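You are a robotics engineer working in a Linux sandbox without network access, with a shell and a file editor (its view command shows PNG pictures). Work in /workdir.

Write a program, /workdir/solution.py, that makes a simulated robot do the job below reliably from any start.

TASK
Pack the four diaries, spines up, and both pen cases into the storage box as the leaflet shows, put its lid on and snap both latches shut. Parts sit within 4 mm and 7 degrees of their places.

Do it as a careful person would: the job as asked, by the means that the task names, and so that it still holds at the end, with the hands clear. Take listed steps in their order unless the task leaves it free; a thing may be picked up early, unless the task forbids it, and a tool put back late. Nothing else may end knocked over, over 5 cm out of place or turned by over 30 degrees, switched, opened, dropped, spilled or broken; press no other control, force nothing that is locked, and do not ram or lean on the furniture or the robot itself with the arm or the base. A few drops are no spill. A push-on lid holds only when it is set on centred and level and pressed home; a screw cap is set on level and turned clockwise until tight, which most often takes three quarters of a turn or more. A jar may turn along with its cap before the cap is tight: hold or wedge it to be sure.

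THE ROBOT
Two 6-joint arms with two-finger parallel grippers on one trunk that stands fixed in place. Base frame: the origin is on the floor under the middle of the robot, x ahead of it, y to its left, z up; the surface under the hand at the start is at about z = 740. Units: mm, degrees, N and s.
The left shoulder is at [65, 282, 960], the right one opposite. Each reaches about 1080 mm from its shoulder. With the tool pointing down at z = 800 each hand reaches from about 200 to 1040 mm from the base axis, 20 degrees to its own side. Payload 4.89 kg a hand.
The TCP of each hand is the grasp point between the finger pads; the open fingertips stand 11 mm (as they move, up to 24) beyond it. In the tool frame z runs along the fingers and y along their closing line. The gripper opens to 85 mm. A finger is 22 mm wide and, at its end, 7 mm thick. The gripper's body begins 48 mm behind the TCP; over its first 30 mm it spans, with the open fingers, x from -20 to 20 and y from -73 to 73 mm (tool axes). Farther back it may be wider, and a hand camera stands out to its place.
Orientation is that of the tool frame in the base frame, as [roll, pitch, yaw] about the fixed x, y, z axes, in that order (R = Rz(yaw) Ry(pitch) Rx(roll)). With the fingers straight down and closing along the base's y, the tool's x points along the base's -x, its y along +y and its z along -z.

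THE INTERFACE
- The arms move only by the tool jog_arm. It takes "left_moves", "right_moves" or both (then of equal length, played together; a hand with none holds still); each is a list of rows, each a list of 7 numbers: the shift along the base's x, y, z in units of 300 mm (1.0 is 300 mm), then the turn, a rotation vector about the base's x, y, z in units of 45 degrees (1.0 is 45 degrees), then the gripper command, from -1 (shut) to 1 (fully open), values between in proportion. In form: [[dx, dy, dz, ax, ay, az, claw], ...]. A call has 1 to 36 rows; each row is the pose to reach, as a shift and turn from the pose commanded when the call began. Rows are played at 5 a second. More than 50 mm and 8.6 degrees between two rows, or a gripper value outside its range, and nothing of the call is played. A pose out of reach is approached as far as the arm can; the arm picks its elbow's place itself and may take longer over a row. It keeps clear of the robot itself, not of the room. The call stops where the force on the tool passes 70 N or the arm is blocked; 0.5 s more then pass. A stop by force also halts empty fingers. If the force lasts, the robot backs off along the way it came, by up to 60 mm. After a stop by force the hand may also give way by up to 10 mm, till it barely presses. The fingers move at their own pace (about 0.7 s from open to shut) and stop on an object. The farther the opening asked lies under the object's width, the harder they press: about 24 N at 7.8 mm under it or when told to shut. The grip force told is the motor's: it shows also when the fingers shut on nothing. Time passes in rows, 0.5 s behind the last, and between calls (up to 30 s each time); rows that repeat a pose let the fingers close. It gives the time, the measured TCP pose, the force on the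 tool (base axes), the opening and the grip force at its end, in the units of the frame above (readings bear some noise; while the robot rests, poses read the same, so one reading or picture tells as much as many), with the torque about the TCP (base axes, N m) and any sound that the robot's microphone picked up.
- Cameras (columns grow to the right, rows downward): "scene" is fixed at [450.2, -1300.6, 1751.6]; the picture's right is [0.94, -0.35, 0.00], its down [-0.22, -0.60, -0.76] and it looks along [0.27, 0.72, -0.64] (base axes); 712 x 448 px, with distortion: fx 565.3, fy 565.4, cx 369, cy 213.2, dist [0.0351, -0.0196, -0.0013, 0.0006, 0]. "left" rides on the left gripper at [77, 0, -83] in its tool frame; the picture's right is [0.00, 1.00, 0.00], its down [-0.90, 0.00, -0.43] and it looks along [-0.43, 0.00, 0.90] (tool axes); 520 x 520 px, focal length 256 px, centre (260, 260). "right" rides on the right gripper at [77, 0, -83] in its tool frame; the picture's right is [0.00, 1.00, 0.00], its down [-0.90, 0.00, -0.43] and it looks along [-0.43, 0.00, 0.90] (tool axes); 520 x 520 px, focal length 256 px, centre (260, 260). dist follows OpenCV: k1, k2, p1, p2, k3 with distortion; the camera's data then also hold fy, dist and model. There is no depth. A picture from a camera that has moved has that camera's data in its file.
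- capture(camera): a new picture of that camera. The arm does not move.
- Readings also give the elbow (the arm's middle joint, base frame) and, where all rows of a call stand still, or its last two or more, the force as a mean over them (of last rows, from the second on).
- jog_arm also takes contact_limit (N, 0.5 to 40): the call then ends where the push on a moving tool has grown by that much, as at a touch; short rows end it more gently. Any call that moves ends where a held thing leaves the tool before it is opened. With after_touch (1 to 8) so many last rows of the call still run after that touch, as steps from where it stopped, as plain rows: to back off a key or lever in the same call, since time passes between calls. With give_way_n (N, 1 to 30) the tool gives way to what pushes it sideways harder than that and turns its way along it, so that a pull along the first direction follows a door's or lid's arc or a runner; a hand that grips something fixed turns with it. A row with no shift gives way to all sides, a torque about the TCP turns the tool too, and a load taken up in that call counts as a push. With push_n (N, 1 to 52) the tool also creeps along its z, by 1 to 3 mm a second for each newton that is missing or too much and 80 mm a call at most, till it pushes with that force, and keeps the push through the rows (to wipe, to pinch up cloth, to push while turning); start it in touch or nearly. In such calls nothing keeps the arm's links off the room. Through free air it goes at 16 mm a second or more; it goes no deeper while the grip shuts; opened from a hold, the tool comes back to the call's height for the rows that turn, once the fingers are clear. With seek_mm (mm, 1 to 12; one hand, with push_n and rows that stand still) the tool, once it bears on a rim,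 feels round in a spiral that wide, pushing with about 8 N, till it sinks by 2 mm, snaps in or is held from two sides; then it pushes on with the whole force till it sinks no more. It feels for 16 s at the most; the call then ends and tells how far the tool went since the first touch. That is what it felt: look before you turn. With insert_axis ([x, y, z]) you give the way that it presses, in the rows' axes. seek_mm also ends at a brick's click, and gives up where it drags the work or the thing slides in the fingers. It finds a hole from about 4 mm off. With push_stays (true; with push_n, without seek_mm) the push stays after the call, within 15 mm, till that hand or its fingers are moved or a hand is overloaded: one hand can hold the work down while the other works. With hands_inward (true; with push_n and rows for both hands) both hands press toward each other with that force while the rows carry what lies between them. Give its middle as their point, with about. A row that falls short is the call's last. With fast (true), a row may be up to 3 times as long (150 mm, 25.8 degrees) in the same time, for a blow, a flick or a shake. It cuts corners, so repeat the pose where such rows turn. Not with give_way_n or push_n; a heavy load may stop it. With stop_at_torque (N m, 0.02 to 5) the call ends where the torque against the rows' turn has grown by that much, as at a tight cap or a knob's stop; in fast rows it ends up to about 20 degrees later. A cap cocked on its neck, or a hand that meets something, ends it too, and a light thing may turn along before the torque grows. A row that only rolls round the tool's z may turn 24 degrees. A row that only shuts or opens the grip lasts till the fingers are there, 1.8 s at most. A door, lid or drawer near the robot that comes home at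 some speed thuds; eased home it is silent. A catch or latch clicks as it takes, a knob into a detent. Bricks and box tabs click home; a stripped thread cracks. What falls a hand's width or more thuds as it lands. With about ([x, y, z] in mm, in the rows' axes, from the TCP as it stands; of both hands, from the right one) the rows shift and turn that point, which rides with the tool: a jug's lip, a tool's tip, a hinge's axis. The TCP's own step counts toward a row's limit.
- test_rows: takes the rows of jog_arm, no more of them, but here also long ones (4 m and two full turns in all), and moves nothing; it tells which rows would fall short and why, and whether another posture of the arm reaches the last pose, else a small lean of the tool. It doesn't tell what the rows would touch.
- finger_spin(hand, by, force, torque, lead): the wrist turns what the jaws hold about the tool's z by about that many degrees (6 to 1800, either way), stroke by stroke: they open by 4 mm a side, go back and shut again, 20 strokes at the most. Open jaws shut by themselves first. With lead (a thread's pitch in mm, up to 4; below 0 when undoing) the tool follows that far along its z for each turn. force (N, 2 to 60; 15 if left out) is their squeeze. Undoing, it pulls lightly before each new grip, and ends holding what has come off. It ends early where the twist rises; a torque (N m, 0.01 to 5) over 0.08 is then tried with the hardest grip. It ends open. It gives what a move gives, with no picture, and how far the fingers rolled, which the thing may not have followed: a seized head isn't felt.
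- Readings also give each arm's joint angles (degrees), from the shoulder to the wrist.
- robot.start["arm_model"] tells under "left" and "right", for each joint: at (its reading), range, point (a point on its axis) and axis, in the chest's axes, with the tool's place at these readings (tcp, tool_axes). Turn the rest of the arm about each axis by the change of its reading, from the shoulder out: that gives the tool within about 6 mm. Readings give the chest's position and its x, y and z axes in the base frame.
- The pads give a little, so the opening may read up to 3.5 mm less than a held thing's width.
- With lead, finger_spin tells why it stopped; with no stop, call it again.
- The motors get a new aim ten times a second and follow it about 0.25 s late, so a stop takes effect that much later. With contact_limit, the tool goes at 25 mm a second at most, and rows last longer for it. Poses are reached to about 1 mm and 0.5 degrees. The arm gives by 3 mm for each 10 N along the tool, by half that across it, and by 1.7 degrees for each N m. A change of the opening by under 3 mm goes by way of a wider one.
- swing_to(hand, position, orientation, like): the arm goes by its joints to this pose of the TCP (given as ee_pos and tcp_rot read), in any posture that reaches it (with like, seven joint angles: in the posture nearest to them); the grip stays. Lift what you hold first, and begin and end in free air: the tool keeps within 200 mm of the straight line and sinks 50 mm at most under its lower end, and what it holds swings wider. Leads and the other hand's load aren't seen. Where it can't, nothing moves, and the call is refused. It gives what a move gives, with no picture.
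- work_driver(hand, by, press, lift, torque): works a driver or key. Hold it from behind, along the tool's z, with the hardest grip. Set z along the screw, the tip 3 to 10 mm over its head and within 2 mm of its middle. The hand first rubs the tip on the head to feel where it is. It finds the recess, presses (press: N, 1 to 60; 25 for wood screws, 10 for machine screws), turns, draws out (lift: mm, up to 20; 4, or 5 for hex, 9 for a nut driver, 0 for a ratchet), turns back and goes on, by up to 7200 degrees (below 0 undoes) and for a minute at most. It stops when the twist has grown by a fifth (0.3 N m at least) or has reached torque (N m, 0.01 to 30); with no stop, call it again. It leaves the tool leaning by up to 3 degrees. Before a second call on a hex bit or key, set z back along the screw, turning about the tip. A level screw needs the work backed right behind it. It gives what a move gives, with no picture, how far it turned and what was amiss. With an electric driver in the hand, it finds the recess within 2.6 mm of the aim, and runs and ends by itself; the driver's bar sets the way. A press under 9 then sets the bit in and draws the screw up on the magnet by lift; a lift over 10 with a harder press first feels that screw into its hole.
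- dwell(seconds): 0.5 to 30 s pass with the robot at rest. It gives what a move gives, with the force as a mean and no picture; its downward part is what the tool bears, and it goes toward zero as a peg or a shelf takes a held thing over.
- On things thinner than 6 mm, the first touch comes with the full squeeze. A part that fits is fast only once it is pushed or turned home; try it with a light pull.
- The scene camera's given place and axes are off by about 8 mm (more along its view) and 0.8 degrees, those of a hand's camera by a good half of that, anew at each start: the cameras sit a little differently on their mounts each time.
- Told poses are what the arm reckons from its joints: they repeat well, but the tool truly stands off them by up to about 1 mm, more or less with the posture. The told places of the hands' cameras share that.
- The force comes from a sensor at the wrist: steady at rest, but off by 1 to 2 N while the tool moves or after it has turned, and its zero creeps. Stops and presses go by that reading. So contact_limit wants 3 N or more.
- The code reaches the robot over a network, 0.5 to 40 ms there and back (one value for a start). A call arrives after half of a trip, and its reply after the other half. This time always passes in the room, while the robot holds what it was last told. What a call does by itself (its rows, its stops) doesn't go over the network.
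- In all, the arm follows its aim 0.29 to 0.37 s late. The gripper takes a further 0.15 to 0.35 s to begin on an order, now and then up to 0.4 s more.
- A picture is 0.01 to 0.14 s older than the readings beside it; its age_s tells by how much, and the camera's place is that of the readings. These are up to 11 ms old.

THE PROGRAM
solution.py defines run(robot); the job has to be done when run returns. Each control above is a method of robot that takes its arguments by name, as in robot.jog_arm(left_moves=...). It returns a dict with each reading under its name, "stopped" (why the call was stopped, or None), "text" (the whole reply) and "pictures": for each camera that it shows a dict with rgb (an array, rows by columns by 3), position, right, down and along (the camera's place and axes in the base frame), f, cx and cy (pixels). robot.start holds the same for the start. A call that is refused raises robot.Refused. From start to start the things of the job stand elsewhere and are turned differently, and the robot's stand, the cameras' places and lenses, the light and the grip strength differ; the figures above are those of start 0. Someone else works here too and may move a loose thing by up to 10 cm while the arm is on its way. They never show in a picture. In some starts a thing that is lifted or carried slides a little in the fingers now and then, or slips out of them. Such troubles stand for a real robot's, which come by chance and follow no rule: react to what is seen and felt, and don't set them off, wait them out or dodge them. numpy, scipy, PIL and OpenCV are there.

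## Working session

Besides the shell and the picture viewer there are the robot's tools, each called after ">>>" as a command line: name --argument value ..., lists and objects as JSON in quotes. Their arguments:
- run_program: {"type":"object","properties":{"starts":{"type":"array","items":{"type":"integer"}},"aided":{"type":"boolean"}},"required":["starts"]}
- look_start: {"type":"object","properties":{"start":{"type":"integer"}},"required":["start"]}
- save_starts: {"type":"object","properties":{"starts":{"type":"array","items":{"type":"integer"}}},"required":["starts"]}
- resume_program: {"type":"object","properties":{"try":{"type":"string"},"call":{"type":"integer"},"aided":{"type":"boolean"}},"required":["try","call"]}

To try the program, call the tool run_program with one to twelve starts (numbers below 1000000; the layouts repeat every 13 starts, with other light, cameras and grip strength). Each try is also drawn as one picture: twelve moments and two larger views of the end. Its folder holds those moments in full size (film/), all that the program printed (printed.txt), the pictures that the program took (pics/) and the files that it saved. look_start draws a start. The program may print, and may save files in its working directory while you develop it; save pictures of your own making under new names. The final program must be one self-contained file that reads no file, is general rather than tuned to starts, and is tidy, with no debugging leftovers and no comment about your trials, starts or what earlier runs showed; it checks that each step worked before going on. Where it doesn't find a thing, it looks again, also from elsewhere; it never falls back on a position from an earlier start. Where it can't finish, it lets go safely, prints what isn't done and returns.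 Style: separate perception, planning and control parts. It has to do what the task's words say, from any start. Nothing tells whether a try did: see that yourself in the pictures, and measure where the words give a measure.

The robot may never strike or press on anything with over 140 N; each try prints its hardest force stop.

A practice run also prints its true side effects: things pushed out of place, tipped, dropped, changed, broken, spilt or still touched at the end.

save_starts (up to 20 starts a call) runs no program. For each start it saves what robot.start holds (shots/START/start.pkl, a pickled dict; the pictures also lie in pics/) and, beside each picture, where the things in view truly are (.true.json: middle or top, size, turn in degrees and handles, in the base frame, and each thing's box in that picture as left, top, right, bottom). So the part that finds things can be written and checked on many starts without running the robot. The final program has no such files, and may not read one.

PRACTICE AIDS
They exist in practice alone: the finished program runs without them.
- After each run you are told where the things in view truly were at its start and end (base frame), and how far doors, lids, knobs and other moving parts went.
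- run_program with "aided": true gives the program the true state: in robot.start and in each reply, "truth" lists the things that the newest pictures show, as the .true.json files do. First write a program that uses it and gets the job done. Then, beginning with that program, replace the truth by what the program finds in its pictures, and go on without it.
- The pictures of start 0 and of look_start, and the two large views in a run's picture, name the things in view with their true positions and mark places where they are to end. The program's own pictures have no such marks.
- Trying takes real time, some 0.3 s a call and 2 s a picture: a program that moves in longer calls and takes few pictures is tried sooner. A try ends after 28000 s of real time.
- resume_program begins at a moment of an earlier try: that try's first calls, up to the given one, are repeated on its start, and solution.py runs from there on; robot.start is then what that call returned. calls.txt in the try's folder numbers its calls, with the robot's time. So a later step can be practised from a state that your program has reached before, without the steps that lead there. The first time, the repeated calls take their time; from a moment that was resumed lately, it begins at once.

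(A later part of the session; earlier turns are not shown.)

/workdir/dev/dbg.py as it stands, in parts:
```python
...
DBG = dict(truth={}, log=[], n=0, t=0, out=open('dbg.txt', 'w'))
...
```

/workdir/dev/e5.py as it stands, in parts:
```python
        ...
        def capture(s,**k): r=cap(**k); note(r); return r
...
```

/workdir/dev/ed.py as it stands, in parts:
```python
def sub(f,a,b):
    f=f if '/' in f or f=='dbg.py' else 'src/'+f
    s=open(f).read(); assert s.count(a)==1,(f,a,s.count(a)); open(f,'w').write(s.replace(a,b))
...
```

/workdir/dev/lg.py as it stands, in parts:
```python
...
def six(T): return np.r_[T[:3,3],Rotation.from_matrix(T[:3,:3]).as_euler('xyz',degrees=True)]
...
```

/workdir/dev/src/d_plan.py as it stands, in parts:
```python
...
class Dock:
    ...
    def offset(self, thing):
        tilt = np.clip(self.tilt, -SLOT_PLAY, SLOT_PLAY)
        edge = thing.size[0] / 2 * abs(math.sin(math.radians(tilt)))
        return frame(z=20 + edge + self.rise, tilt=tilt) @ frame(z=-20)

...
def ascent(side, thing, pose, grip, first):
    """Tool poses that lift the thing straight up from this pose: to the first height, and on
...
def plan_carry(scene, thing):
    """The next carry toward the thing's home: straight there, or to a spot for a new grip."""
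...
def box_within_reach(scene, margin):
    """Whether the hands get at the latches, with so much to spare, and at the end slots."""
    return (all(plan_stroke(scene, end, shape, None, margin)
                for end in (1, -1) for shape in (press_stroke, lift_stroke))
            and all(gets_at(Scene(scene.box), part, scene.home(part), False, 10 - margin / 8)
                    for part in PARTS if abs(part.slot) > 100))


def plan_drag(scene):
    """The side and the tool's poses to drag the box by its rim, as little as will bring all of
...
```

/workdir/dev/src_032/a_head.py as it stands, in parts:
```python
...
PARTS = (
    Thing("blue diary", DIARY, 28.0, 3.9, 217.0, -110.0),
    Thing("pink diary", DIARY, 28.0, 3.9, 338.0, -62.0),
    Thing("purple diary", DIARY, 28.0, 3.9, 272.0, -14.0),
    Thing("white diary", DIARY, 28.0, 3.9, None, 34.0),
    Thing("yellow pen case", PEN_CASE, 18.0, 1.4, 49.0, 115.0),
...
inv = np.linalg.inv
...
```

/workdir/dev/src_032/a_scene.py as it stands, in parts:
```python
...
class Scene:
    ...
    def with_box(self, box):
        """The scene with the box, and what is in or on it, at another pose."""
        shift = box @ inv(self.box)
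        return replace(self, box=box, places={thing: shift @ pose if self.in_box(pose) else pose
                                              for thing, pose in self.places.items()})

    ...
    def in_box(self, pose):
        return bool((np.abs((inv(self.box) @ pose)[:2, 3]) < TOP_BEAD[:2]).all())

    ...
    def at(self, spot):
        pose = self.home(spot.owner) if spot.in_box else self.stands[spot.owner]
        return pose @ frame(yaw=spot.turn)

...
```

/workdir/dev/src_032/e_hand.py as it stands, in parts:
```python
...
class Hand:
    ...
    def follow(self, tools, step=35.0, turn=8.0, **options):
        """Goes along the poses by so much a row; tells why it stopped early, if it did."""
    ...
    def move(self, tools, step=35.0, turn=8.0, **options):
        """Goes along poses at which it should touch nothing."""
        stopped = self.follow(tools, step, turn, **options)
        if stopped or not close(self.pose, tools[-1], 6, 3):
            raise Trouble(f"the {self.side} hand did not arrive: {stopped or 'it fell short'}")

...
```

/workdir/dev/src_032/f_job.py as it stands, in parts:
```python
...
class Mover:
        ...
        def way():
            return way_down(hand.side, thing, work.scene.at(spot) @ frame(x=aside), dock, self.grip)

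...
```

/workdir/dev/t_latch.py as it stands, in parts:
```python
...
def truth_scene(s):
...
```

>>> run_program --starts '[1001,1002,1003,1004,1005,1006,1007]'

```text
start 1001: the program ran to its end; ended at 759 s after 315 calls; force stops 0; side effects: none; picture: runs/033_start1001/film.png
truly, at the start (base frame, mm): ribbed storage box middle [856.0, -67.0, 822.0], turned -8.0 degrees; blue diary middle [781.0, 215.0, 812.0], turned -168.0 degrees; pink diary middle [927.0, 245.0, 812.0], turned -168.0 degrees; purple diary middle [729.0, 205.0, 812.0], turned -168.0 degrees; white diary middle [875.0, 235.0, 812.0], turned -168.0 degrees; green pen case middle [828.0, 225.0, 810.0], turned -168.0 degrees; yellow pen case middle [682.0, 195.0, 810.0], turned -168.0 degrees; handled box lid middle [903.0, -564.0, 760.0], turned -108.0 degrees; left ribbed box latch middle [672.0, -41.0, 876.0], turned to 120.0 degrees (shut 0.0, open 120.0); book rack middle [807.0, 221.0, 762.0], turned 12.0 degrees
truly, at the end (base frame, mm): ribbed storage box middle [864.0, -69.0, 822.0], turned -29.0 degrees; blue diary middle [766.0, -17.0, 806.0], turned 151.0 degrees; pink diary middle [809.0, -40.0, 806.0], turned 152.0 degrees; purple diary middle [852.0, -62.0, 806.0], turned 151.0 degrees; white diary middle [894.0, -85.0, 806.0], turned 151.0 degrees; green pen case middle [932.0, -106.0, 804.0], turned 151.0 degrees; yellow pen case middle [965.0, -127.0, 804.0], turned 151.0 degrees; handled box lid middle [864.0, -69.0, 912.0], turned -29.0 degrees
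truly, parts that move: left ribbed box latch turns from 0 (shut) to 120 (open) degrees: 120 at the start, -0 to 120 on the way, -0 at the end; right ribbed box latch turns from 0 (shut) to 120 (open) degrees: 120 at the start, -0 to 120 on the way, -0 at the end
The box is packed and latched.

start 1002: the program ran to its end; ended at 1226 s after 535 calls; force stops 0; side effects: none; picture: runs/033_start1002/film.png
truly, at the start (base frame, mm): ribbed storage box middle [835.0, -160.0, 822.0], turned 85.0 degrees; blue diary middle [827.0, 165.0, 812.0], turned -179.0 degrees; pink diary middle [976.0, 169.0, 812.0], turned -179.0 degrees; purple diary middle [774.0, 164.0, 812.0], turned -179.0 degrees; white diary middle [923.0, 168.0, 812.0], turned -179.0 degrees; green pen case middle [875.0, 166.0, 810.0], turned -179.0 degrees; yellow pen case middle [726.0, 162.0, 810.0], turned -179.0 degrees; handled box lid middle [832.0, -590.0, 760.0], turned -68.0 degrees; left ribbed box latch middle [817.0, -344.0, 876.0], turned to 120.0 degrees (shut 0.0, open 120.0)
truly, at the end (base frame, mm): ribbed storage box middle [835.0, -160.0, 822.0], turned 85.0 degrees; blue diary middle [824.0, -270.0, 806.0], turned -95.0 degrees; pink diary middle [830.0, -222.0, 806.0], turned -95.0 degrees; purple diary middle [813.0, 156.0, 807.0], turned -179.0 degrees; white diary middle [924.0, 168.0, 812.0], turned -179.0 degrees; green pen case middle [884.0, 167.0, 812.0], turned -179.0 degrees; yellow pen case middle [727.0, 163.0, 810.0], turned -179.0 degrees; handled box lid middle [832.0, -590.0, 760.0], turned -68.0 degrees
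truly, parts that move: left ribbed box latch turns from 0 (shut) to 120 (open) degrees: 120 at the start, 120 to 120 on the way, 120 at the end; right ribbed box latch turns from 0 (shut) to 120 (open) degrees: 120 at the start, 120 to 120 on the way, 120 at the end
While packing the purple diary: the right hand did not arrive: stopped in row 10 (right hand): the held thing left the tool; the commanded pose is now the measured one.
While packing the purple diary: not seen standing anywhere: purple diary.
While packing the purple diary: not seen standing anywhere: purple diary.
While packing the purple diary: not seen standing anywhere: purple diary.
While packing the purple diary: not seen standing anywhere: purple diary.
Not done: packing the purple diary, packing the white diary, packing the yellow pen case, packing the green pen case, checking the packed box, putting the lid on, shutting the first latch, shutting the second latch.

start 1003: the program ran to its end; ended at 698 s after 306 calls; force stops 0; side effects: none; picture: runs/033_start1003/film.png
truly, at the start (base frame, mm): ribbed storage box middle [773.0, -190.0, 822.0], turned -90.0 degrees; blue diary middle [773.0, 102.0, 812.0], turned 173.0 degrees; pink diary middle [921.0, 84.0, 812.0], turned 173.0 degrees; purple diary middle [721.0, 108.0, 812.0], turned 173.0 degrees; white diary middle [869.0, 91.0, 812.0], turned 173.0 degrees; green pen case middle [821.0, 96.0, 810.0], turned 173.0 degrees; yellow pen case middle [673.0, 114.0, 810.0], turned 173.0 degrees; handled box lid middle [909.0, -576.0, 760.0], turned -155.0 degrees; right ribbed box latch middle [775.0, -375.0, 876.0], turned to 120.0 degrees (shut 0.0, open 120.0); left ribbed box latch middle [772.0, -5.0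, 876.0], turned to 120.0 degrees (shut 0.0, open 120.0)
truly, at the end (base frame, mm): ribbed storage box middle [773.0, -188.0, 822.0], turned -90.0 degrees; blue diary middle [771.0, -77.0, 806.0], turned 90.0 degrees; pink diary middle [772.0, -126.0, 806.0], turned 90.0 degrees; purple diary middle [773.0, -174.0, 806.0], turned 91.0 degrees; white diary middle [773.0, -221.0, 806.0], turned 90.0 degrees; green pen case middle [774.0, -265.0, 804.0], turned 91.0 degrees; yellow pen case middle [774.0, -303.0, 804.0], turned 90.0 degrees; handled box lid middle [774.0, -188.0, 912.0], turned -90.0 degrees; right ribbed box latch middle [774.0, -356.0, 902.0], turned to -0.0 degrees (shut 0.0, open 120.0)
truly, parts that move: right ribbed box latch turns from 0 (shut) to 120 (open) degrees: 120 at the start, -0 to 120 on the way, -0 at the end; left ribbed box latch turns from 0 (shut) to 120 (open) degrees: 120 at the start, -0 to 120 on the way, -0 at the end
While packing the blue diary: the blue diary is not in the fingers.
While packing the pink diary: the left hand did not arrive: stopped in row 8 (left hand): the held thing left the tool; the commanded pose is now the measured one.
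The box is packed and latched.

start 1004: the program ran to its end; ended at 618 s after 267 calls; force stops 0; side effects: none; picture: runs/033_start1004/film.png
truly, at the start (base frame, mm): ribbed storage box middle [811.0, -331.0, 822.0], turned 88.0 degrees; blue diary middle [783.0, 1.0, 812.0], turned -174.0 degrees; pink diary middle [931.0, 16.0, 812.0], turned -174.0 degrees; purple diary middle [730.0, -4.0, 812.0], turned -174.0 degrees; white diary middle [878.0, 11.0, 812.0], turned -174.0 degrees; green pen case middle [831.0, 6.0, 810.0], turned -174.0 degrees; yellow pen case middle [682.0, -9.0, 810.0], turned -174.0 degrees; handled box lid middle [797.0, -698.0, 760.0], turned 93.0 degrees; left ribbed box latch middle [805.0, -516.0, 876.0], turned to 120.0 degrees (shut 0.0, open 120.0); right ribbed box latch middle [817.0, -146.0, 876.0], turned to 120.0 degrees (shut 0.0, open 120.0)
truly, at the end (base frame, mm): ribbed storage box middle [812.0, -332.0, 822.0], turned 88.0 degrees; blue diary middle [808.0, -443.0, 806.0], turned -92.0 degrees; pink diary middle [809.0, -394.0, 806.0], turned -92.0 degrees; purple diary middle [810.0, -346.0, 806.0], turned -92.0 degrees; white diary middle [813.0, -300.0, 806.0], turned -92.0 degrees; green pen case middle [814.0, -256.0, 804.0], turned -92.0 degrees; yellow pen case middle [816.0, -216.0, 804.0], turned -92.0 degrees; handled box lid middle [812.0, -332.0, 912.0], turned -92.0 degrees
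truly, parts that move: left ribbed box latch turns from 0 (shut) to 120 (open) degrees: 120 at the start, -0 to 120 on the way, -0 at the end; right ribbed box latch turns from 0 (shut) to 120 (open) degrees: 120 at the start, -0 to 120 on the way, -0 at the end
The box is packed and latched.

start 1005: the program ran to its end; ended at 769 s after 320 calls; force stops 0; side effects: none; picture: runs/033_start1005/film.png
truly, at the start (base frame, mm): ribbed storage box middle [791.0, -246.0, 822.0], turned -95.0 degrees; blue diary middle [802.0, 78.0, 812.0], turned -174.0 degrees; pink diary middle [950.0, 93.0, 812.0], turned -174.0 degrees; purple diary middle [749.0, 73.0, 812.0], turned -174.0 degrees; white diary middle [897.0, 88.0, 812.0], turned -174.0 degrees; green pen case middle [850.0, 83.0, 810.0], turned -174.0 degrees; yellow pen case middle [701.0, 68.0, 810.0], turned -174.0 degrees; handled box lid middle [845.0, -709.0, 760.0], turned -46.0 degrees; right ribbed box latch middle [773.0, -430.0, 876.0], turned to 120.0 degrees (shut 0.0, open 120.0); left ribbed box latch middle [809.0, -62.0, 876.0], turned to 120.0 degrees (shut 0.0, open 120.0)
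truly, at the end (base frame, mm): ribbed storage box middle [791.0, -244.0, 822.0], turned -96.0 degrees; blue diary middle [802.0, -133.0, 806.0], turned 84.0 degrees; pink diary middle [797.0, -183.0, 806.0], turned 84.0 degrees; purple diary middle [794.0, -230.0, 806.0], turned 84.0 degrees; white diary middle [788.0, -278.0, 806.0], turned 84.0 degrees; green pen case middle [783.0, -320.0, 804.0], turned 85.0 degrees; yellow pen case middle [781.0, -359.0, 804.0], turned 84.0 degrees; handled box lid middle [792.0, -244.0, 912.0], turned -96.0 degrees; right ribbed box latch middle [775.0, -412.0, 902.0], turned to -0.0 degrees (shut 0.0, open 120.0)
truly, parts that move: right ribbed box latch turns from 0 (shut) to 120 (open) degrees: 120 at the start, -0 to 120 on the way, -0 at the end; left ribbed box latch turns from 0 (shut) to 120 (open) degrees: 120 at the start, -0 to 120 on the way, -0 at the end
While packing the purple diary: the purple diary is not in the fingers.
The box is packed and latched.

start 1006: the program ran to its end; ended at 598 s after 248 calls; force stops 0; side effects: none; picture: runs/033_start1006/film.png
truly, at the start (base frame, mm): ribbed storage box middle [803.0, -203.0, 822.0], turned -103.0 degrees; blue diary middle [761.0, 142.0, 812.0], turned 177.0 degrees; pink diary middle [909.0, 134.0, 812.0], turned 177.0 degrees; purple diary middle [708.0, 145.0, 812.0], turned 177.0 degrees; white diary middle [856.0, 137.0, 812.0], turned 177.0 degrees; green pen case middle [808.0, 139.0, 810.0], turned 177.0 degrees; yellow pen case middle [660.0, 147.0, 810.0], turned 177.0 degrees; handled box lid middle [901.0, -664.0, 760.0], turned 158.0 degrees; right ribbed box latch middle [762.0, -384.0, 876.0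], turned to 120.0 degrees (shut 0.0, open 120.0); left ribbed box latch middle [843.0, -22.0, 876.0], turned to 120.0 degrees (shut 0.0, open 120.0); book rack middle [787.0, 140.0, 762.0], turned -3.0 degrees
truly, at the end (base frame, mm): ribbed storage box middle [802.0, -203.0, 822.0], turned -103.0 degrees; blue diary middle [826.0, -94.0, 806.0], turned 77.0 degrees; pink diary middle [815.0, -141.0, 806.0], turned 78.0 degrees; purple diary middle [805.0, -189.0, 806.0], turned 77.0 degrees; white diary middle [795.0, -236.0, 806.0], turned 78.0 degrees; green pen case middle [786.0, -278.0, 804.0], turned 78.0 degrees; yellow pen case middle [776.0, -315.0, 804.0], turned 77.0 degrees; handled box lid middle [803.0, -202.0, 912.0], turned 77.0 degrees; right ribbed box latch middle [766.0, -367.0, 902.0], turned to -0.0 degrees (shut 0.0, open 120.0)
truly, parts that move: right ribbed box latch turns from 0 (shut) to 120 (open) degrees: 120 at the start, -0 to 120 on the way, -0 at the end; left ribbed box latch turns from 0 (shut) to 120 (open) degrees: 120 at the start, -0 to 120 on the way, -0 at the end
The box is packed and latched.

start 1007: the program ran to its end; ended at 731 s after 298 calls; force stops 0; side effects: none; picture: runs/033_start1007/film.png
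truly, at the start (base frame, mm): ribbed storage box middle [826.0, -146.0, 822.0], turned 100.0 degrees; blue diary middle [822.0, 200.0, 812.0], turned 171.0 degrees; pink diary middle [970.0, 177.0, 812.0], turned 171.0 degrees; purple diary middle [770.0, 208.0, 812.0], turned 171.0 degrees; white diary middle [917.0, 185.0, 812.0], turned 171.0 degrees; green pen case middle [870.0, 192.0, 810.0], turned 171.0 degrees; yellow pen case middle [723.0, 215.0, 810.0], turned 171.0 degrees; handled box lid middle [829.0, -572.0, 760.0], turned -176.0 degrees; left ribbed box latch middle [858.0, -329.0, 876.0], turned to 120.0 degrees (shut 0.0, open 120.0); right ribbed box latch middle [795.0, 37.0, 876.0], turned to 120.0 degrees (shut 0.0, open 120.0)
truly, at the end (base frame, mm): ribbed storage box middle [826.0, -145.0, 822.0], turned 100.0 degrees; blue diary middle [845.0, -254.0, 806.0], turned -80.0 degrees; pink diary middle [837.0, -205.0, 806.0], turned -80.0 degrees; purple diary middle [828.0, -158.0, 806.0], turned -81.0 degrees; white diary middle [820.0, -111.0, 806.0], turned -80.0 degrees; green pen case middle [813.0, -70.0, 804.0], turned -80.0 degrees; yellow pen case middle [806.0, -30.0, 804.0], turned -80.0 degrees; handled box lid middle [826.0, -145.0, 912.0], turned 100.0 degrees
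truly, parts that move: left ribbed box latch turns from 0 (shut) to 120 (open) degrees: 120 at the start, -0 to 120 on the way, -0 at the end; right ribbed box latch turns from 0 (shut) to 120 (open) degrees: 120 at the start, -0 to 120 on the way, -0 at the end
The box is packed and latched.
```

View /workdir/runs/033_start1002/film.png

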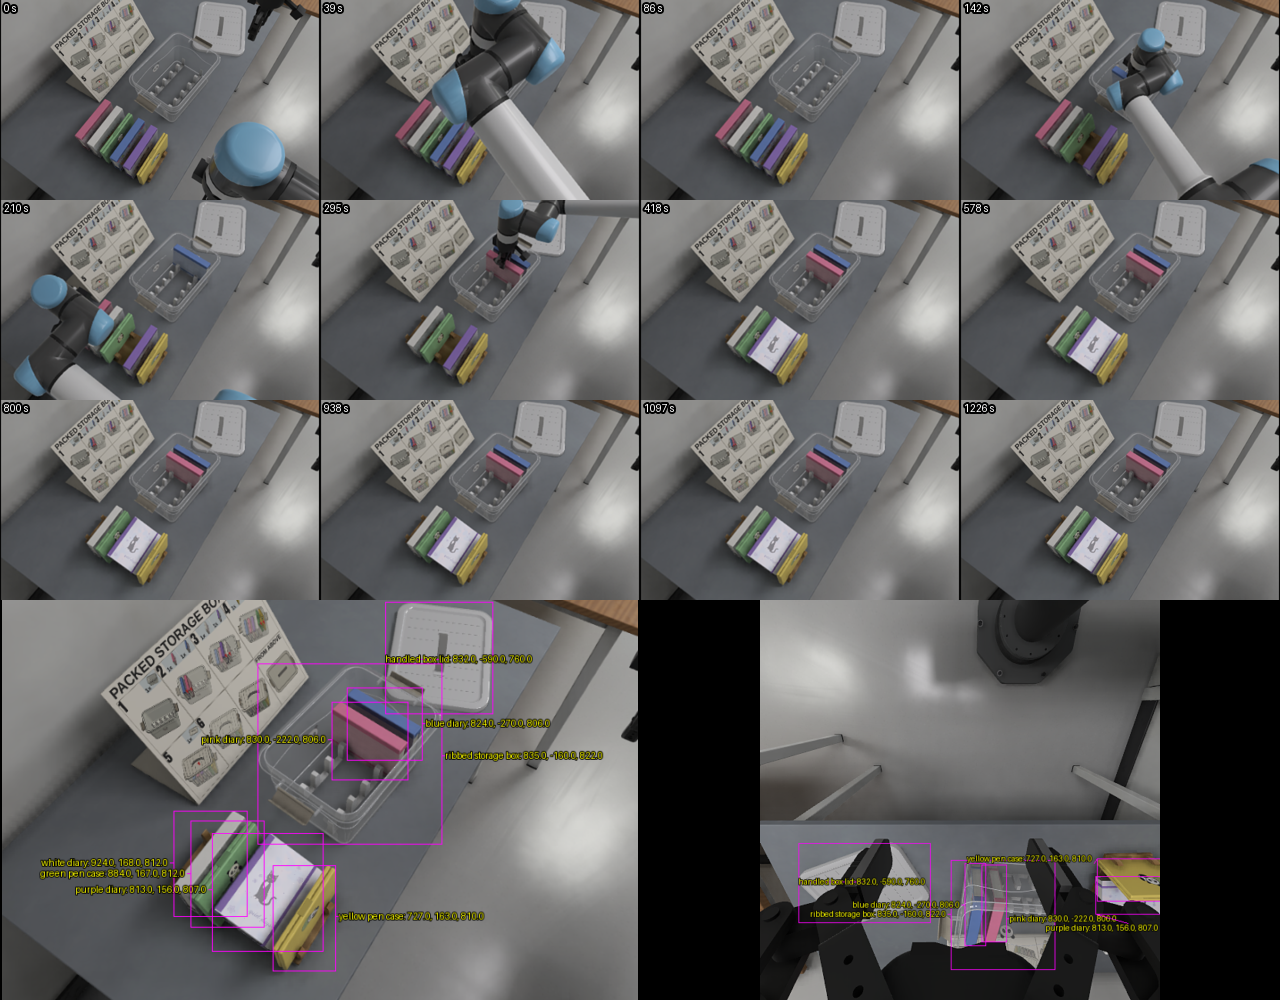

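```bash
cd /workdir/runs/033_start1002; ls pics | head -70 | tr '\n' ' '; ls film; sed -n 80,125p calls.txt | tr '\n' ';'
```

```text
000_left.json 000_left.png 000_right.json 000_right.png 000_scene.json 000_scene.png 006_right.json 006_right.png 010_right.json 010_right.png 014_right.json 014_right.png 018_right.json 018_right.png 025_left.json 025_left.png 030_left.json 030_left.png 035_left.json 035_left.png 040_left.json 040_left.png 047_right.json 047_right.png 054_left.json 054_left.png 058_left.json 058_left.png 068_left.json 068_left.png 071_left.json 071_left.png 078_left.json 078_left.png 084_right.json 084_right.png 094_right.json 094_right.png 097_right.json 097_right.png 104_right.json 104_right.png 110_left.json 110_left.png 122_left.json 122_left.png 124_left.json 124_left.png 131_left.json 131_left.png 137_right.json 137_right.png 146_right.json 146_right.png 148_right.json 148_right.png 155_right.json 155_right.png 158_right.json 158_right.png 168_right.json 168_right.png 174_left.json 174_left.png 177_left.json 177_left.png 183_right.json 183_right.png 188_left.json 188_left.png 00_0s.png
01_39s.png
02_86s.png
03_142s.png
04_210s.png
05_295s.png
06_418s.png
07_578s.png
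08_800s.png
09_938s.png
10_1097s.png
11_1226s.png
80 196.2 s jog_arm;81 196.2 s capture;82 203.5 s jog_arm;83 205.0 s jog_arm;84 209.6 s jog_arm;85 211.1 s jog_arm;86 211.1 s capture;87 212.5 s jog_arm;88 217.3 s jog_arm;89 218.6 s jog_arm;90 220.5 s jog_arm;91 221.7 s jog_arm;92 224.8 s jog_arm;93 228.1 s jog_arm;94 232.2 s jog_arm;95 233.7 s jog_arm;96 233.7 s capture;97 240.7 s jog_arm;98 240.7 s capture;99 242.2 s jog_arm;100 245.7 s jog_arm;101 248.3 s jog_arm;102 249.6 s jog_arm;103 253.1 s jog_arm;104 253.1 s capture;105 258.9 s jog_arm;106 260.4 s jog_arm;107 264.6 s jog_arm;108 266.1 s jog_arm;109 266.1 s capture;110 267.6 s jog_arm;111 272.5 s jog_arm;112 273.8 s jog_arm;113 276.9 s jog_arm;114 280.1 s jog_arm;115 282.3 s jog_arm;116 283.8 s jog_arm;117 283.8 s capture;118 290.1 s jog_arm;119 290.1 s capture;120 291.7 s jog_arm;121 295.2 s jog_arm;122 297.9 s jog_arm;123 299.1 s jog_arm;124 302.6 s jog_arm;125 302.6 s capture;
```

```bash
cd /workdir/runs; for d in 0*; do if ! grep -q EXPERIMENT\(robot $d/solution.py && [ -f $d/dbg.txt ]; then grep -h '!!FELL\|held thing left' $d/dbg.txt | sed "s/^/$d /; s/stopped in row \([0-9]*\).*measured one/row \1/" | cut -c1-190; fi; done; sed -n 126,142p 033_start1002/calls.txt | tr '\n' ';'; ls -d 0* | wc -l
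```

```text
015_start2 [51 111s] STOP left row 11 None [772.8, 101.9, 915.4] [0.2, -0.3, -0.1] 0.0
020_start6 [190 477s] !!FELL yellow pen case [722.0, 215.0, 850.0] 171.0 -> [723.0, 215.0, 810.0] 171.0 tilt 0 since 189
020_start6 [190 477s] STOP left row 12 thud [722.1, 214.2, 1050.9] [-0.3, -0.5, -0.4] 0.0
020_start6 [190 477s]   TROUBLE  the left hand did not arrive: row 12 None
022_start261 [160 390s] !!FELL yellow pen case [843.0, -52.0, 864.0] -95.0 -> [844.0, -45.0, 804.0] -96.0 tilt 0 since 159
022_start261 [160 390s] STOP right row 10 None [844.6, -56.7, 910.4] [0.0, -0.2, 0.1] 0.0
022_start269 [53 126s] STOP right row 11 None [783.6, 88.0, 914.3] [0.0, 0.2, -0.4] 0.0
022_start269 [115 276s] !!FELL pink diary [783.0, 88.0, 852.0] -164.0 -> [805.0, 82.0, 823.0] -164.0 tilt 19 since 114
022_start269 [115 276s] STOP right row 13 None [775.1, 81.9, 1040.1] [-0.3, 0.1, 0.2] 0.0
022_start269 [115 276s]   TROUBLE  the right hand did not arrive: row 13 None
022_start272 [153 381s] STOP right row 12 None [845.1, 108.7, 910.4] [0.3, -0.1, 0.1] 0.0
029_start392 [179 424s] STOP right row 12 None [909.5, -575.7, 820.2] [0.1, -0.2, -1.1] 0.0
029_start395 [138 333s] STOP right row 12 None [660.1, 147.5, 912.7] [1.2, -0.4, -1.1] 0.0
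030_start397 [75 180s] !!FELL pink diary [923.0, 223.0, 851.0] -162.0 -> [899.0, 234.0, 824.0] -162.0 tilt 21 since 74
030_start397 [75 180s] STOP left row 12 None [917.8, 241.3, 1043.8] [0.0, -0.2, -0.1] 0.0
030_start397 [75 180s]   TROUBLE  the left hand did not arrive: row 12 None
126 307.1 s jog_arm;127 308.6 s jog_arm;128 308.6 s capture;129 309.7 s jog_arm;130 314.6 s jog_arm;131 316.1 s jog_arm;132 319.2 s jog_arm;133 321.6 s jog_arm;134 325.7 s jog_arm;135 327.2 s jog_arm;136 329.1 s jog_arm;137 329.1 s capture;138 333.1 s jog_arm;139 334.5 s jog_arm;140 338.6 s jog_arm;141 340.3 s jog_arm;142 340.3 s capture;104grep: 002_start2/solution.py: No such file or directory
```

```bash
cd /workdir/dev; python - <<'E'
import cv2,numpy as np
d='/workdir/runs/033_start1002/pics/'
ims=[cv2.imread(d+n+'.png') for n in ('158_right','174_left','177_left')]
cv2.imwrite('/tmp/m1.png',np.hstack(ims))
E
```

```text
(no output)
```

View /tmp/m1.png

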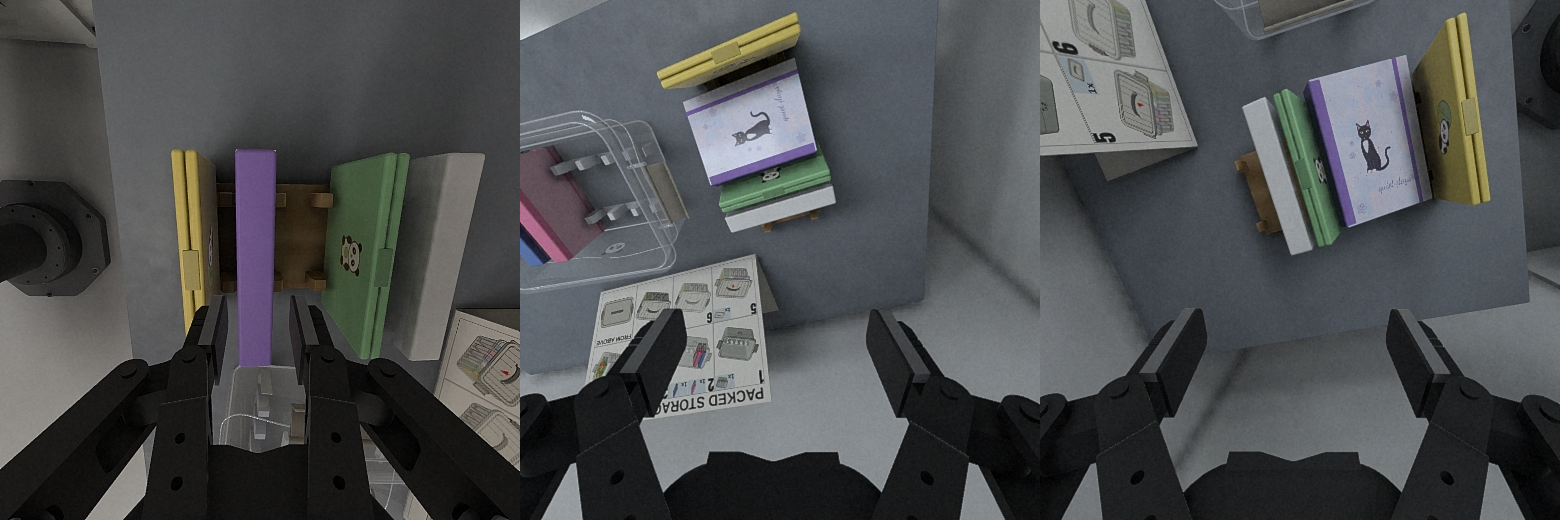

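```bash
cd /workdir/dev; cat resume.py x3.py build.sh; cat > q4.py <<'E'
from t_latch import *
for s in range(13):
    sc,_=truth_scene(s); d=None if box_within_reach(sc,8) else plan_drag(sc)
    if d: sc=sc.with_box(d[1][-1]@inv(d[1][0])@sc.box)
    out=[]
    for p in PARTS:
        for hop in range(3):
            c=plan_carry(sc,p); pl=sc.places[p]; pose=pl@c.dock.offset(p)
            w=ascent(c.side,p,pose,c.grip,40)
            r=six(inv(pl)@w[2]@inv(c.grip))
            out.append(f"{p.name[:2]}{'B' if sc.in_box(pl) else ''}:{c.side[0]}{c.cost:.0f}({r[4]:.0f},{r[3]:.0f})")
            sc.places[p]=sc.at(c.goal)
            if c.goal.owner==p and c.goal.in_box: break
    print(s,' '.join(out))
E
python q4.py
```

```text
def restored(robot, run, n):
    L=pickle.load(open(f'/workdir/runs/{run}/log.pkl','rb'))
    e=[e for e in L if e['n']<=n][-1]; s=e['scene']; BY={t.name:t for t in (*PARTS,LID)}
    robot.start=dict(robot.dwell(seconds=0.5),pictures={k:robot.capture(camera=k)['pictures'][k] for k in SIDES})
    job=Job(robot); f=lambda d:{BY[k]:v for k,v in d.items()}
    job.work.scene=Scene(s['box'],f(s['places']),f(s['stands']),s['shut'])
    job.work.hands['right'].mount=L[0]['mount']
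    job.work.hands['left'].mount=next(e['mount'] for e in L if e['mount'] is not L[0]['mount'])
    for h in job.work.hands.values(): h.opening=min(85,h.width) if robot.start[h.side+'_grip_force']<5 else 0.
    return job
def latches(): return [v['now'] for k,v in sorted(DBG['truth'].items()) if 'latch' in k]
def EXPERIMENT(robot):
    rng=np.random.default_rng(int(robot.start['left_ee_pos'][0]*10)); count={}
    lift0=Mover.lift; seat0=Mover.seat
    def drop(s,what):
        s.hand.grip(s.thing.grip+6); robot.dwell(seconds=1); t=tru(s.thing)
        dprint('DROP',what,s.thing.name,six(s.pose),'->',t['centre'],t['yaw'],t['tilt'])
        raise Trouble('dropped')
    def lift(s):
        k=count[s.thing]=count.get(s.thing,0)+1
        if k==1:
            h=rng.uniform(50,115); way=ascent(s.hand.side,s.thing,s.pose,s.grip,40); top=raised(s.hand.side,s.hand.pose,s.pose[:3,3],h)
            s.hand.follow([way[0],top@frame(0,rng.normal()*2.5,0)],8,2); drop(s,f'lift {h:.0f}')
        lift0(s)
    def seat(s,spot,dock):
        if count.get(s.thing)==2 and spot.in_box and s.pose[2,3]>TABLE+50 and rng.random()<0.6:
            count[s.thing]+=1; h=rng.uniform(0,35); s.hand.follow([raised(s.hand.side,s.hand.pose,s.pose[:3,3],h)@frame(0,rng.normal()*2.5,0)],8,2); drop(s,f'put {h:.0f}')
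        return seat0(s,spot,dock)
    Mover.lift=lift; Mover.seat=seat
    import builtins; p=builtins.print
    globals()['print']=lambda *a,**k: p(*a,**k) if k or 'dropped' not in a[0] else None
    _run(robot)
#!/bin/bash
cd /workdir/dev
python - "$@" <<'P'
import sys
src='\n\n\n'.join(open('src/'+f).read().strip('\n') for f in open('order.txt').read().split())+'\n'
if len(sys.argv)==1: src=''.join(l for l in src.splitlines(True) if 'trace_note(' not in l)
open('/workdir/solution.py','w').write(src+''.join(open(f).read() for f in sys.argv[1:]))
P
0 bl:l3(0,0) pi:l0(-2,-1) pu:r0(-3,2) wh:l4(0,0) wh:r0(-3,2) ye:r6(0,0) gr:l4(0,0) gr:r0(-3,2)
1 bl:l6(0,0) blB:r3(0,0) pi:l6(-9,-1) piB:r0(0,0) pu:r0(-1,1) wh:l1(-1,-0) ye:r5(-2,1) gr:l0(0,-0)
2 bl:l3(0,0) pi:l2(-8,-0) pu:r0(0,0) wh:l1(-5,-1) ye:r5(0,0) gr:r0(-3,3)
3 bl:r3(0,0) pi:l5(-6,-2) pi:r0(0,0) pu:r0(0,0) wh:r1(-6,1) ye:r5(0,0) gr:r0(-1,0)
4 bl:r3(-4,2) pi:l5(-5,-1) pi:r0(-4,2) pu:r0(0,0) wh:l4(-2,-1) wh:r0(-4,2) ye:r5(0,0) gr:r1(-7,2)
5 bl:r3(-3,3) pi:l1(-6,-1) pu:r0(0,0) wh:l2(-1,-0) ye:r5(0,0) gr:r0(-3,3)
6 bl:l5(0,-0) blB:r3(0,0) pi:l7(-10,-0) piB:r0(0,0) pu:r0(-2,2) wh:l0(-2,-0) ye:l5(0,0) gr:l0(0,0)
7 bl:r5(-9,1) pi:l5(0,-0) piB:r0(0,0) pu:r0(-3,1) wh:l2(0,-0) ye:r5(0,0) gr:l1(0,-0)
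8 bl:r6(-1,3) blB:r3(0,0) pi:l4(-3,0) pi:r1(1,-3) pu:r0(-1,4) wh:l2(0,0) ye:l6(0,0) gr:l0(0,0)
9 bl:r3(-3,1) pi:l4(-3,-2) pi:r0(-2,1) pu:r0(0,0) wh:l4(0,0) wh:r0(-2,1) ye:r5(0,0) gr:r1(-7,1)
10 bl:r3(-2,2) pi:r2(-5,2) pu:r0(0,0) wh:r0(-3,3) ye:r5(0,0) gr:r0(-2,2)
11 bl:l3(0,0) pi:l0(-4,-0) pu:r0(-1,1) wh:r4(-6,3) ye:r5(-1,2) gr:r1(-2,2)
12 bl:r3(-1,1) pi:l4(-4,-2) pi:r0(-1,1) pu:r0(0,0) wh:r1(-6,2) ye:r5(0,0) gr:r0(-3,2)
```

```bash
cd /workdir/dev; grep -n -A10 'def lift(self' src/*.py; cat > x9.py <<'E'
def EXPERIMENT(robot):
    r=robot.dwell(seconds=0.5)
    for k in ('scene','left','right'): r=robot.capture(camera=k)
    for t in DBG['truth'].values(): print({k:v for k,v in t.items() if k in('name','centre','size','yaw','tilt')})
E
./build.sh dbg.py x9.py
```

```text
src/f_job.py:286:    def lift(self):
src/f_job.py-287-        way = ascent(self.hand.side, self.thing, self.pose, self.grip, 40)
src/f_job.py-288-        stopped = self.hand.follow(way[:1], 5, 2, contact_limit=15)
src/f_job.py-289-        self.check_hold()
src/f_job.py-290-        if stopped:
src/f_job.py-291-            raise Trouble(f"the {self.thing.name} caught on something")
src/f_job.py-292-        self.hand.move(way[1:], 15, 4)
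src/f_job.py-293-
src/f_job.py-294-    def side_views(self):
src/f_job.py-295-        """Views of the box by the other hand, which keeps its distance."""
src/f_job.py-296-        work = self.work
```

>>> resume_program --try "033_start1002" --call 133 --aided true

```text
start 1002: the program ran to its end; ended at 323 s after 4 calls; force stops 0; side effects: none; picture: runs/034_start1002/film.png
truly, at the start (base frame, mm): ribbed storage box middle [835.0, -160.0, 822.0], turned 85.0 degrees; blue diary middle [827.0, 165.0, 812.0], turned -179.0 degrees; pink diary middle [976.0, 169.0, 812.0], turned -179.0 degrees; purple diary middle [774.0, 164.0, 812.0], turned -179.0 degrees; white diary middle [923.0, 168.0, 812.0], turned -179.0 degrees; green pen case middle [875.0, 166.0, 810.0], turned -179.0 degrees; yellow pen case middle [726.0, 162.0, 810.0], turned -179.0 degrees; handled box lid middle [832.0, -590.0, 760.0], turned -68.0 degrees; left ribbed box latch middle [817.0, -344.0, 876.0], turned to 120.0 degrees (shut 0.0, open 120.0)
truly, at the end (base frame, mm): ribbed storage box middle [835.0, -160.0, 822.0], turned 85.0 degrees; blue diary middle [824.0, -270.0, 806.0], turned -95.0 degrees; pink diary middle [830.0, -222.0, 806.0], turned -95.0 degrees; purple diary middle [813.0, 156.0, 807.0], turned -179.0 degrees; white diary middle [924.0, 168.0, 812.0], turned -179.0 degrees; green pen case middle [884.0, 167.0, 812.0], turned -179.0 degrees; yellow pen case middle [727.0, 163.0, 810.0], turned -179.0 degrees; handled box lid middle [832.0, -590.0, 760.0], turned -68.0 degrees; right ribbed box latch middle [852.0, 24.0, 876.0], turned to 120.0 degrees (shut 0.0, open 120.0); book rack middle [854.0, 166.0, 762.0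], turned 1.0 degrees
truly, parts that move: left ribbed box latch turns from 0 (shut) to 120 (open) degrees: 120 at the start, 120 to 120 on the way, 120 at the end; right ribbed box latch turns from 0 (shut) to 120 (open) degrees: 120 at the start, 120 to 120 on the way, 120 at the end
{'name': 'ribbed storage box', 'centre': [835.0, -160.0, 822.0], 'size': [345.0, 236.0, 165.0], 'yaw': 85.0, 'tilt': 0}
{'name': 'blue diary', 'centre': [824.0, -270.0, 806.0], 'size': [28.0, 170.0, 124.0], 'yaw': -95.0, 'tilt': 0}
{'name': 'pink diary', 'centre': [830.0, -222.0, 806.0], 'size': [28.0, 170.0, 124.0], 'yaw': -95.0, 'tilt': 0}
{'name': 'purple diary', 'centre': [813.0, 156.0, 807.0], 'size': [28.0, 170.0, 124.0], 'yaw': -179.0, 'tilt': 68}
{'name': 'white diary', 'centre': [924.0, 168.0, 812.0], 'size': [28.0, 170.0, 124.0], 'yaw': -179.0, 'tilt': 0}
{'name': 'green pen case', 'centre': [884.0, 167.0, 812.0], 'size': [18.0, 170.0, 120.0], 'yaw': -179.0, 'tilt': 10}
{'name': 'yellow pen case', 'centre': [727.0, 163.0, 810.0], 'size': [18.0, 170.0, 120.0], 'yaw': -179.0, 'tilt': 0}
{'name': 'handled box lid', 'centre': [832.0, -590.0, 760.0], 'size': [332.0, 246.0, 40.0], 'yaw': -68.0, 'tilt': 0}
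{'name': 'right ribbed box latch', 'centre': [852.0, 24.0, 876.0]}
{'name': 'book rack', 'centre': [854.0, 166.0, 762.0], 'size': [297.0, 130.0, 44.0], 'yaw': 1.0, 'tilt': 0}
```

```bash
cd /workdir/dev; cat > e34.py <<'E'
from ed import *
sub('f_job.py','''        stopped = self.hand.follow(way[:1], 5, 2, contact_limit=15)
''','''        stopped = self.hand.follow(way, 7, 2, contact_limit=12)
''')
sub('f_job.py','''caught on something")
        self.hand.move(way[1:], 15, 4)
''','''caught on something")
''')
E
python e34.py; ./build.sh dbg.py
```

```text
(no output)
```

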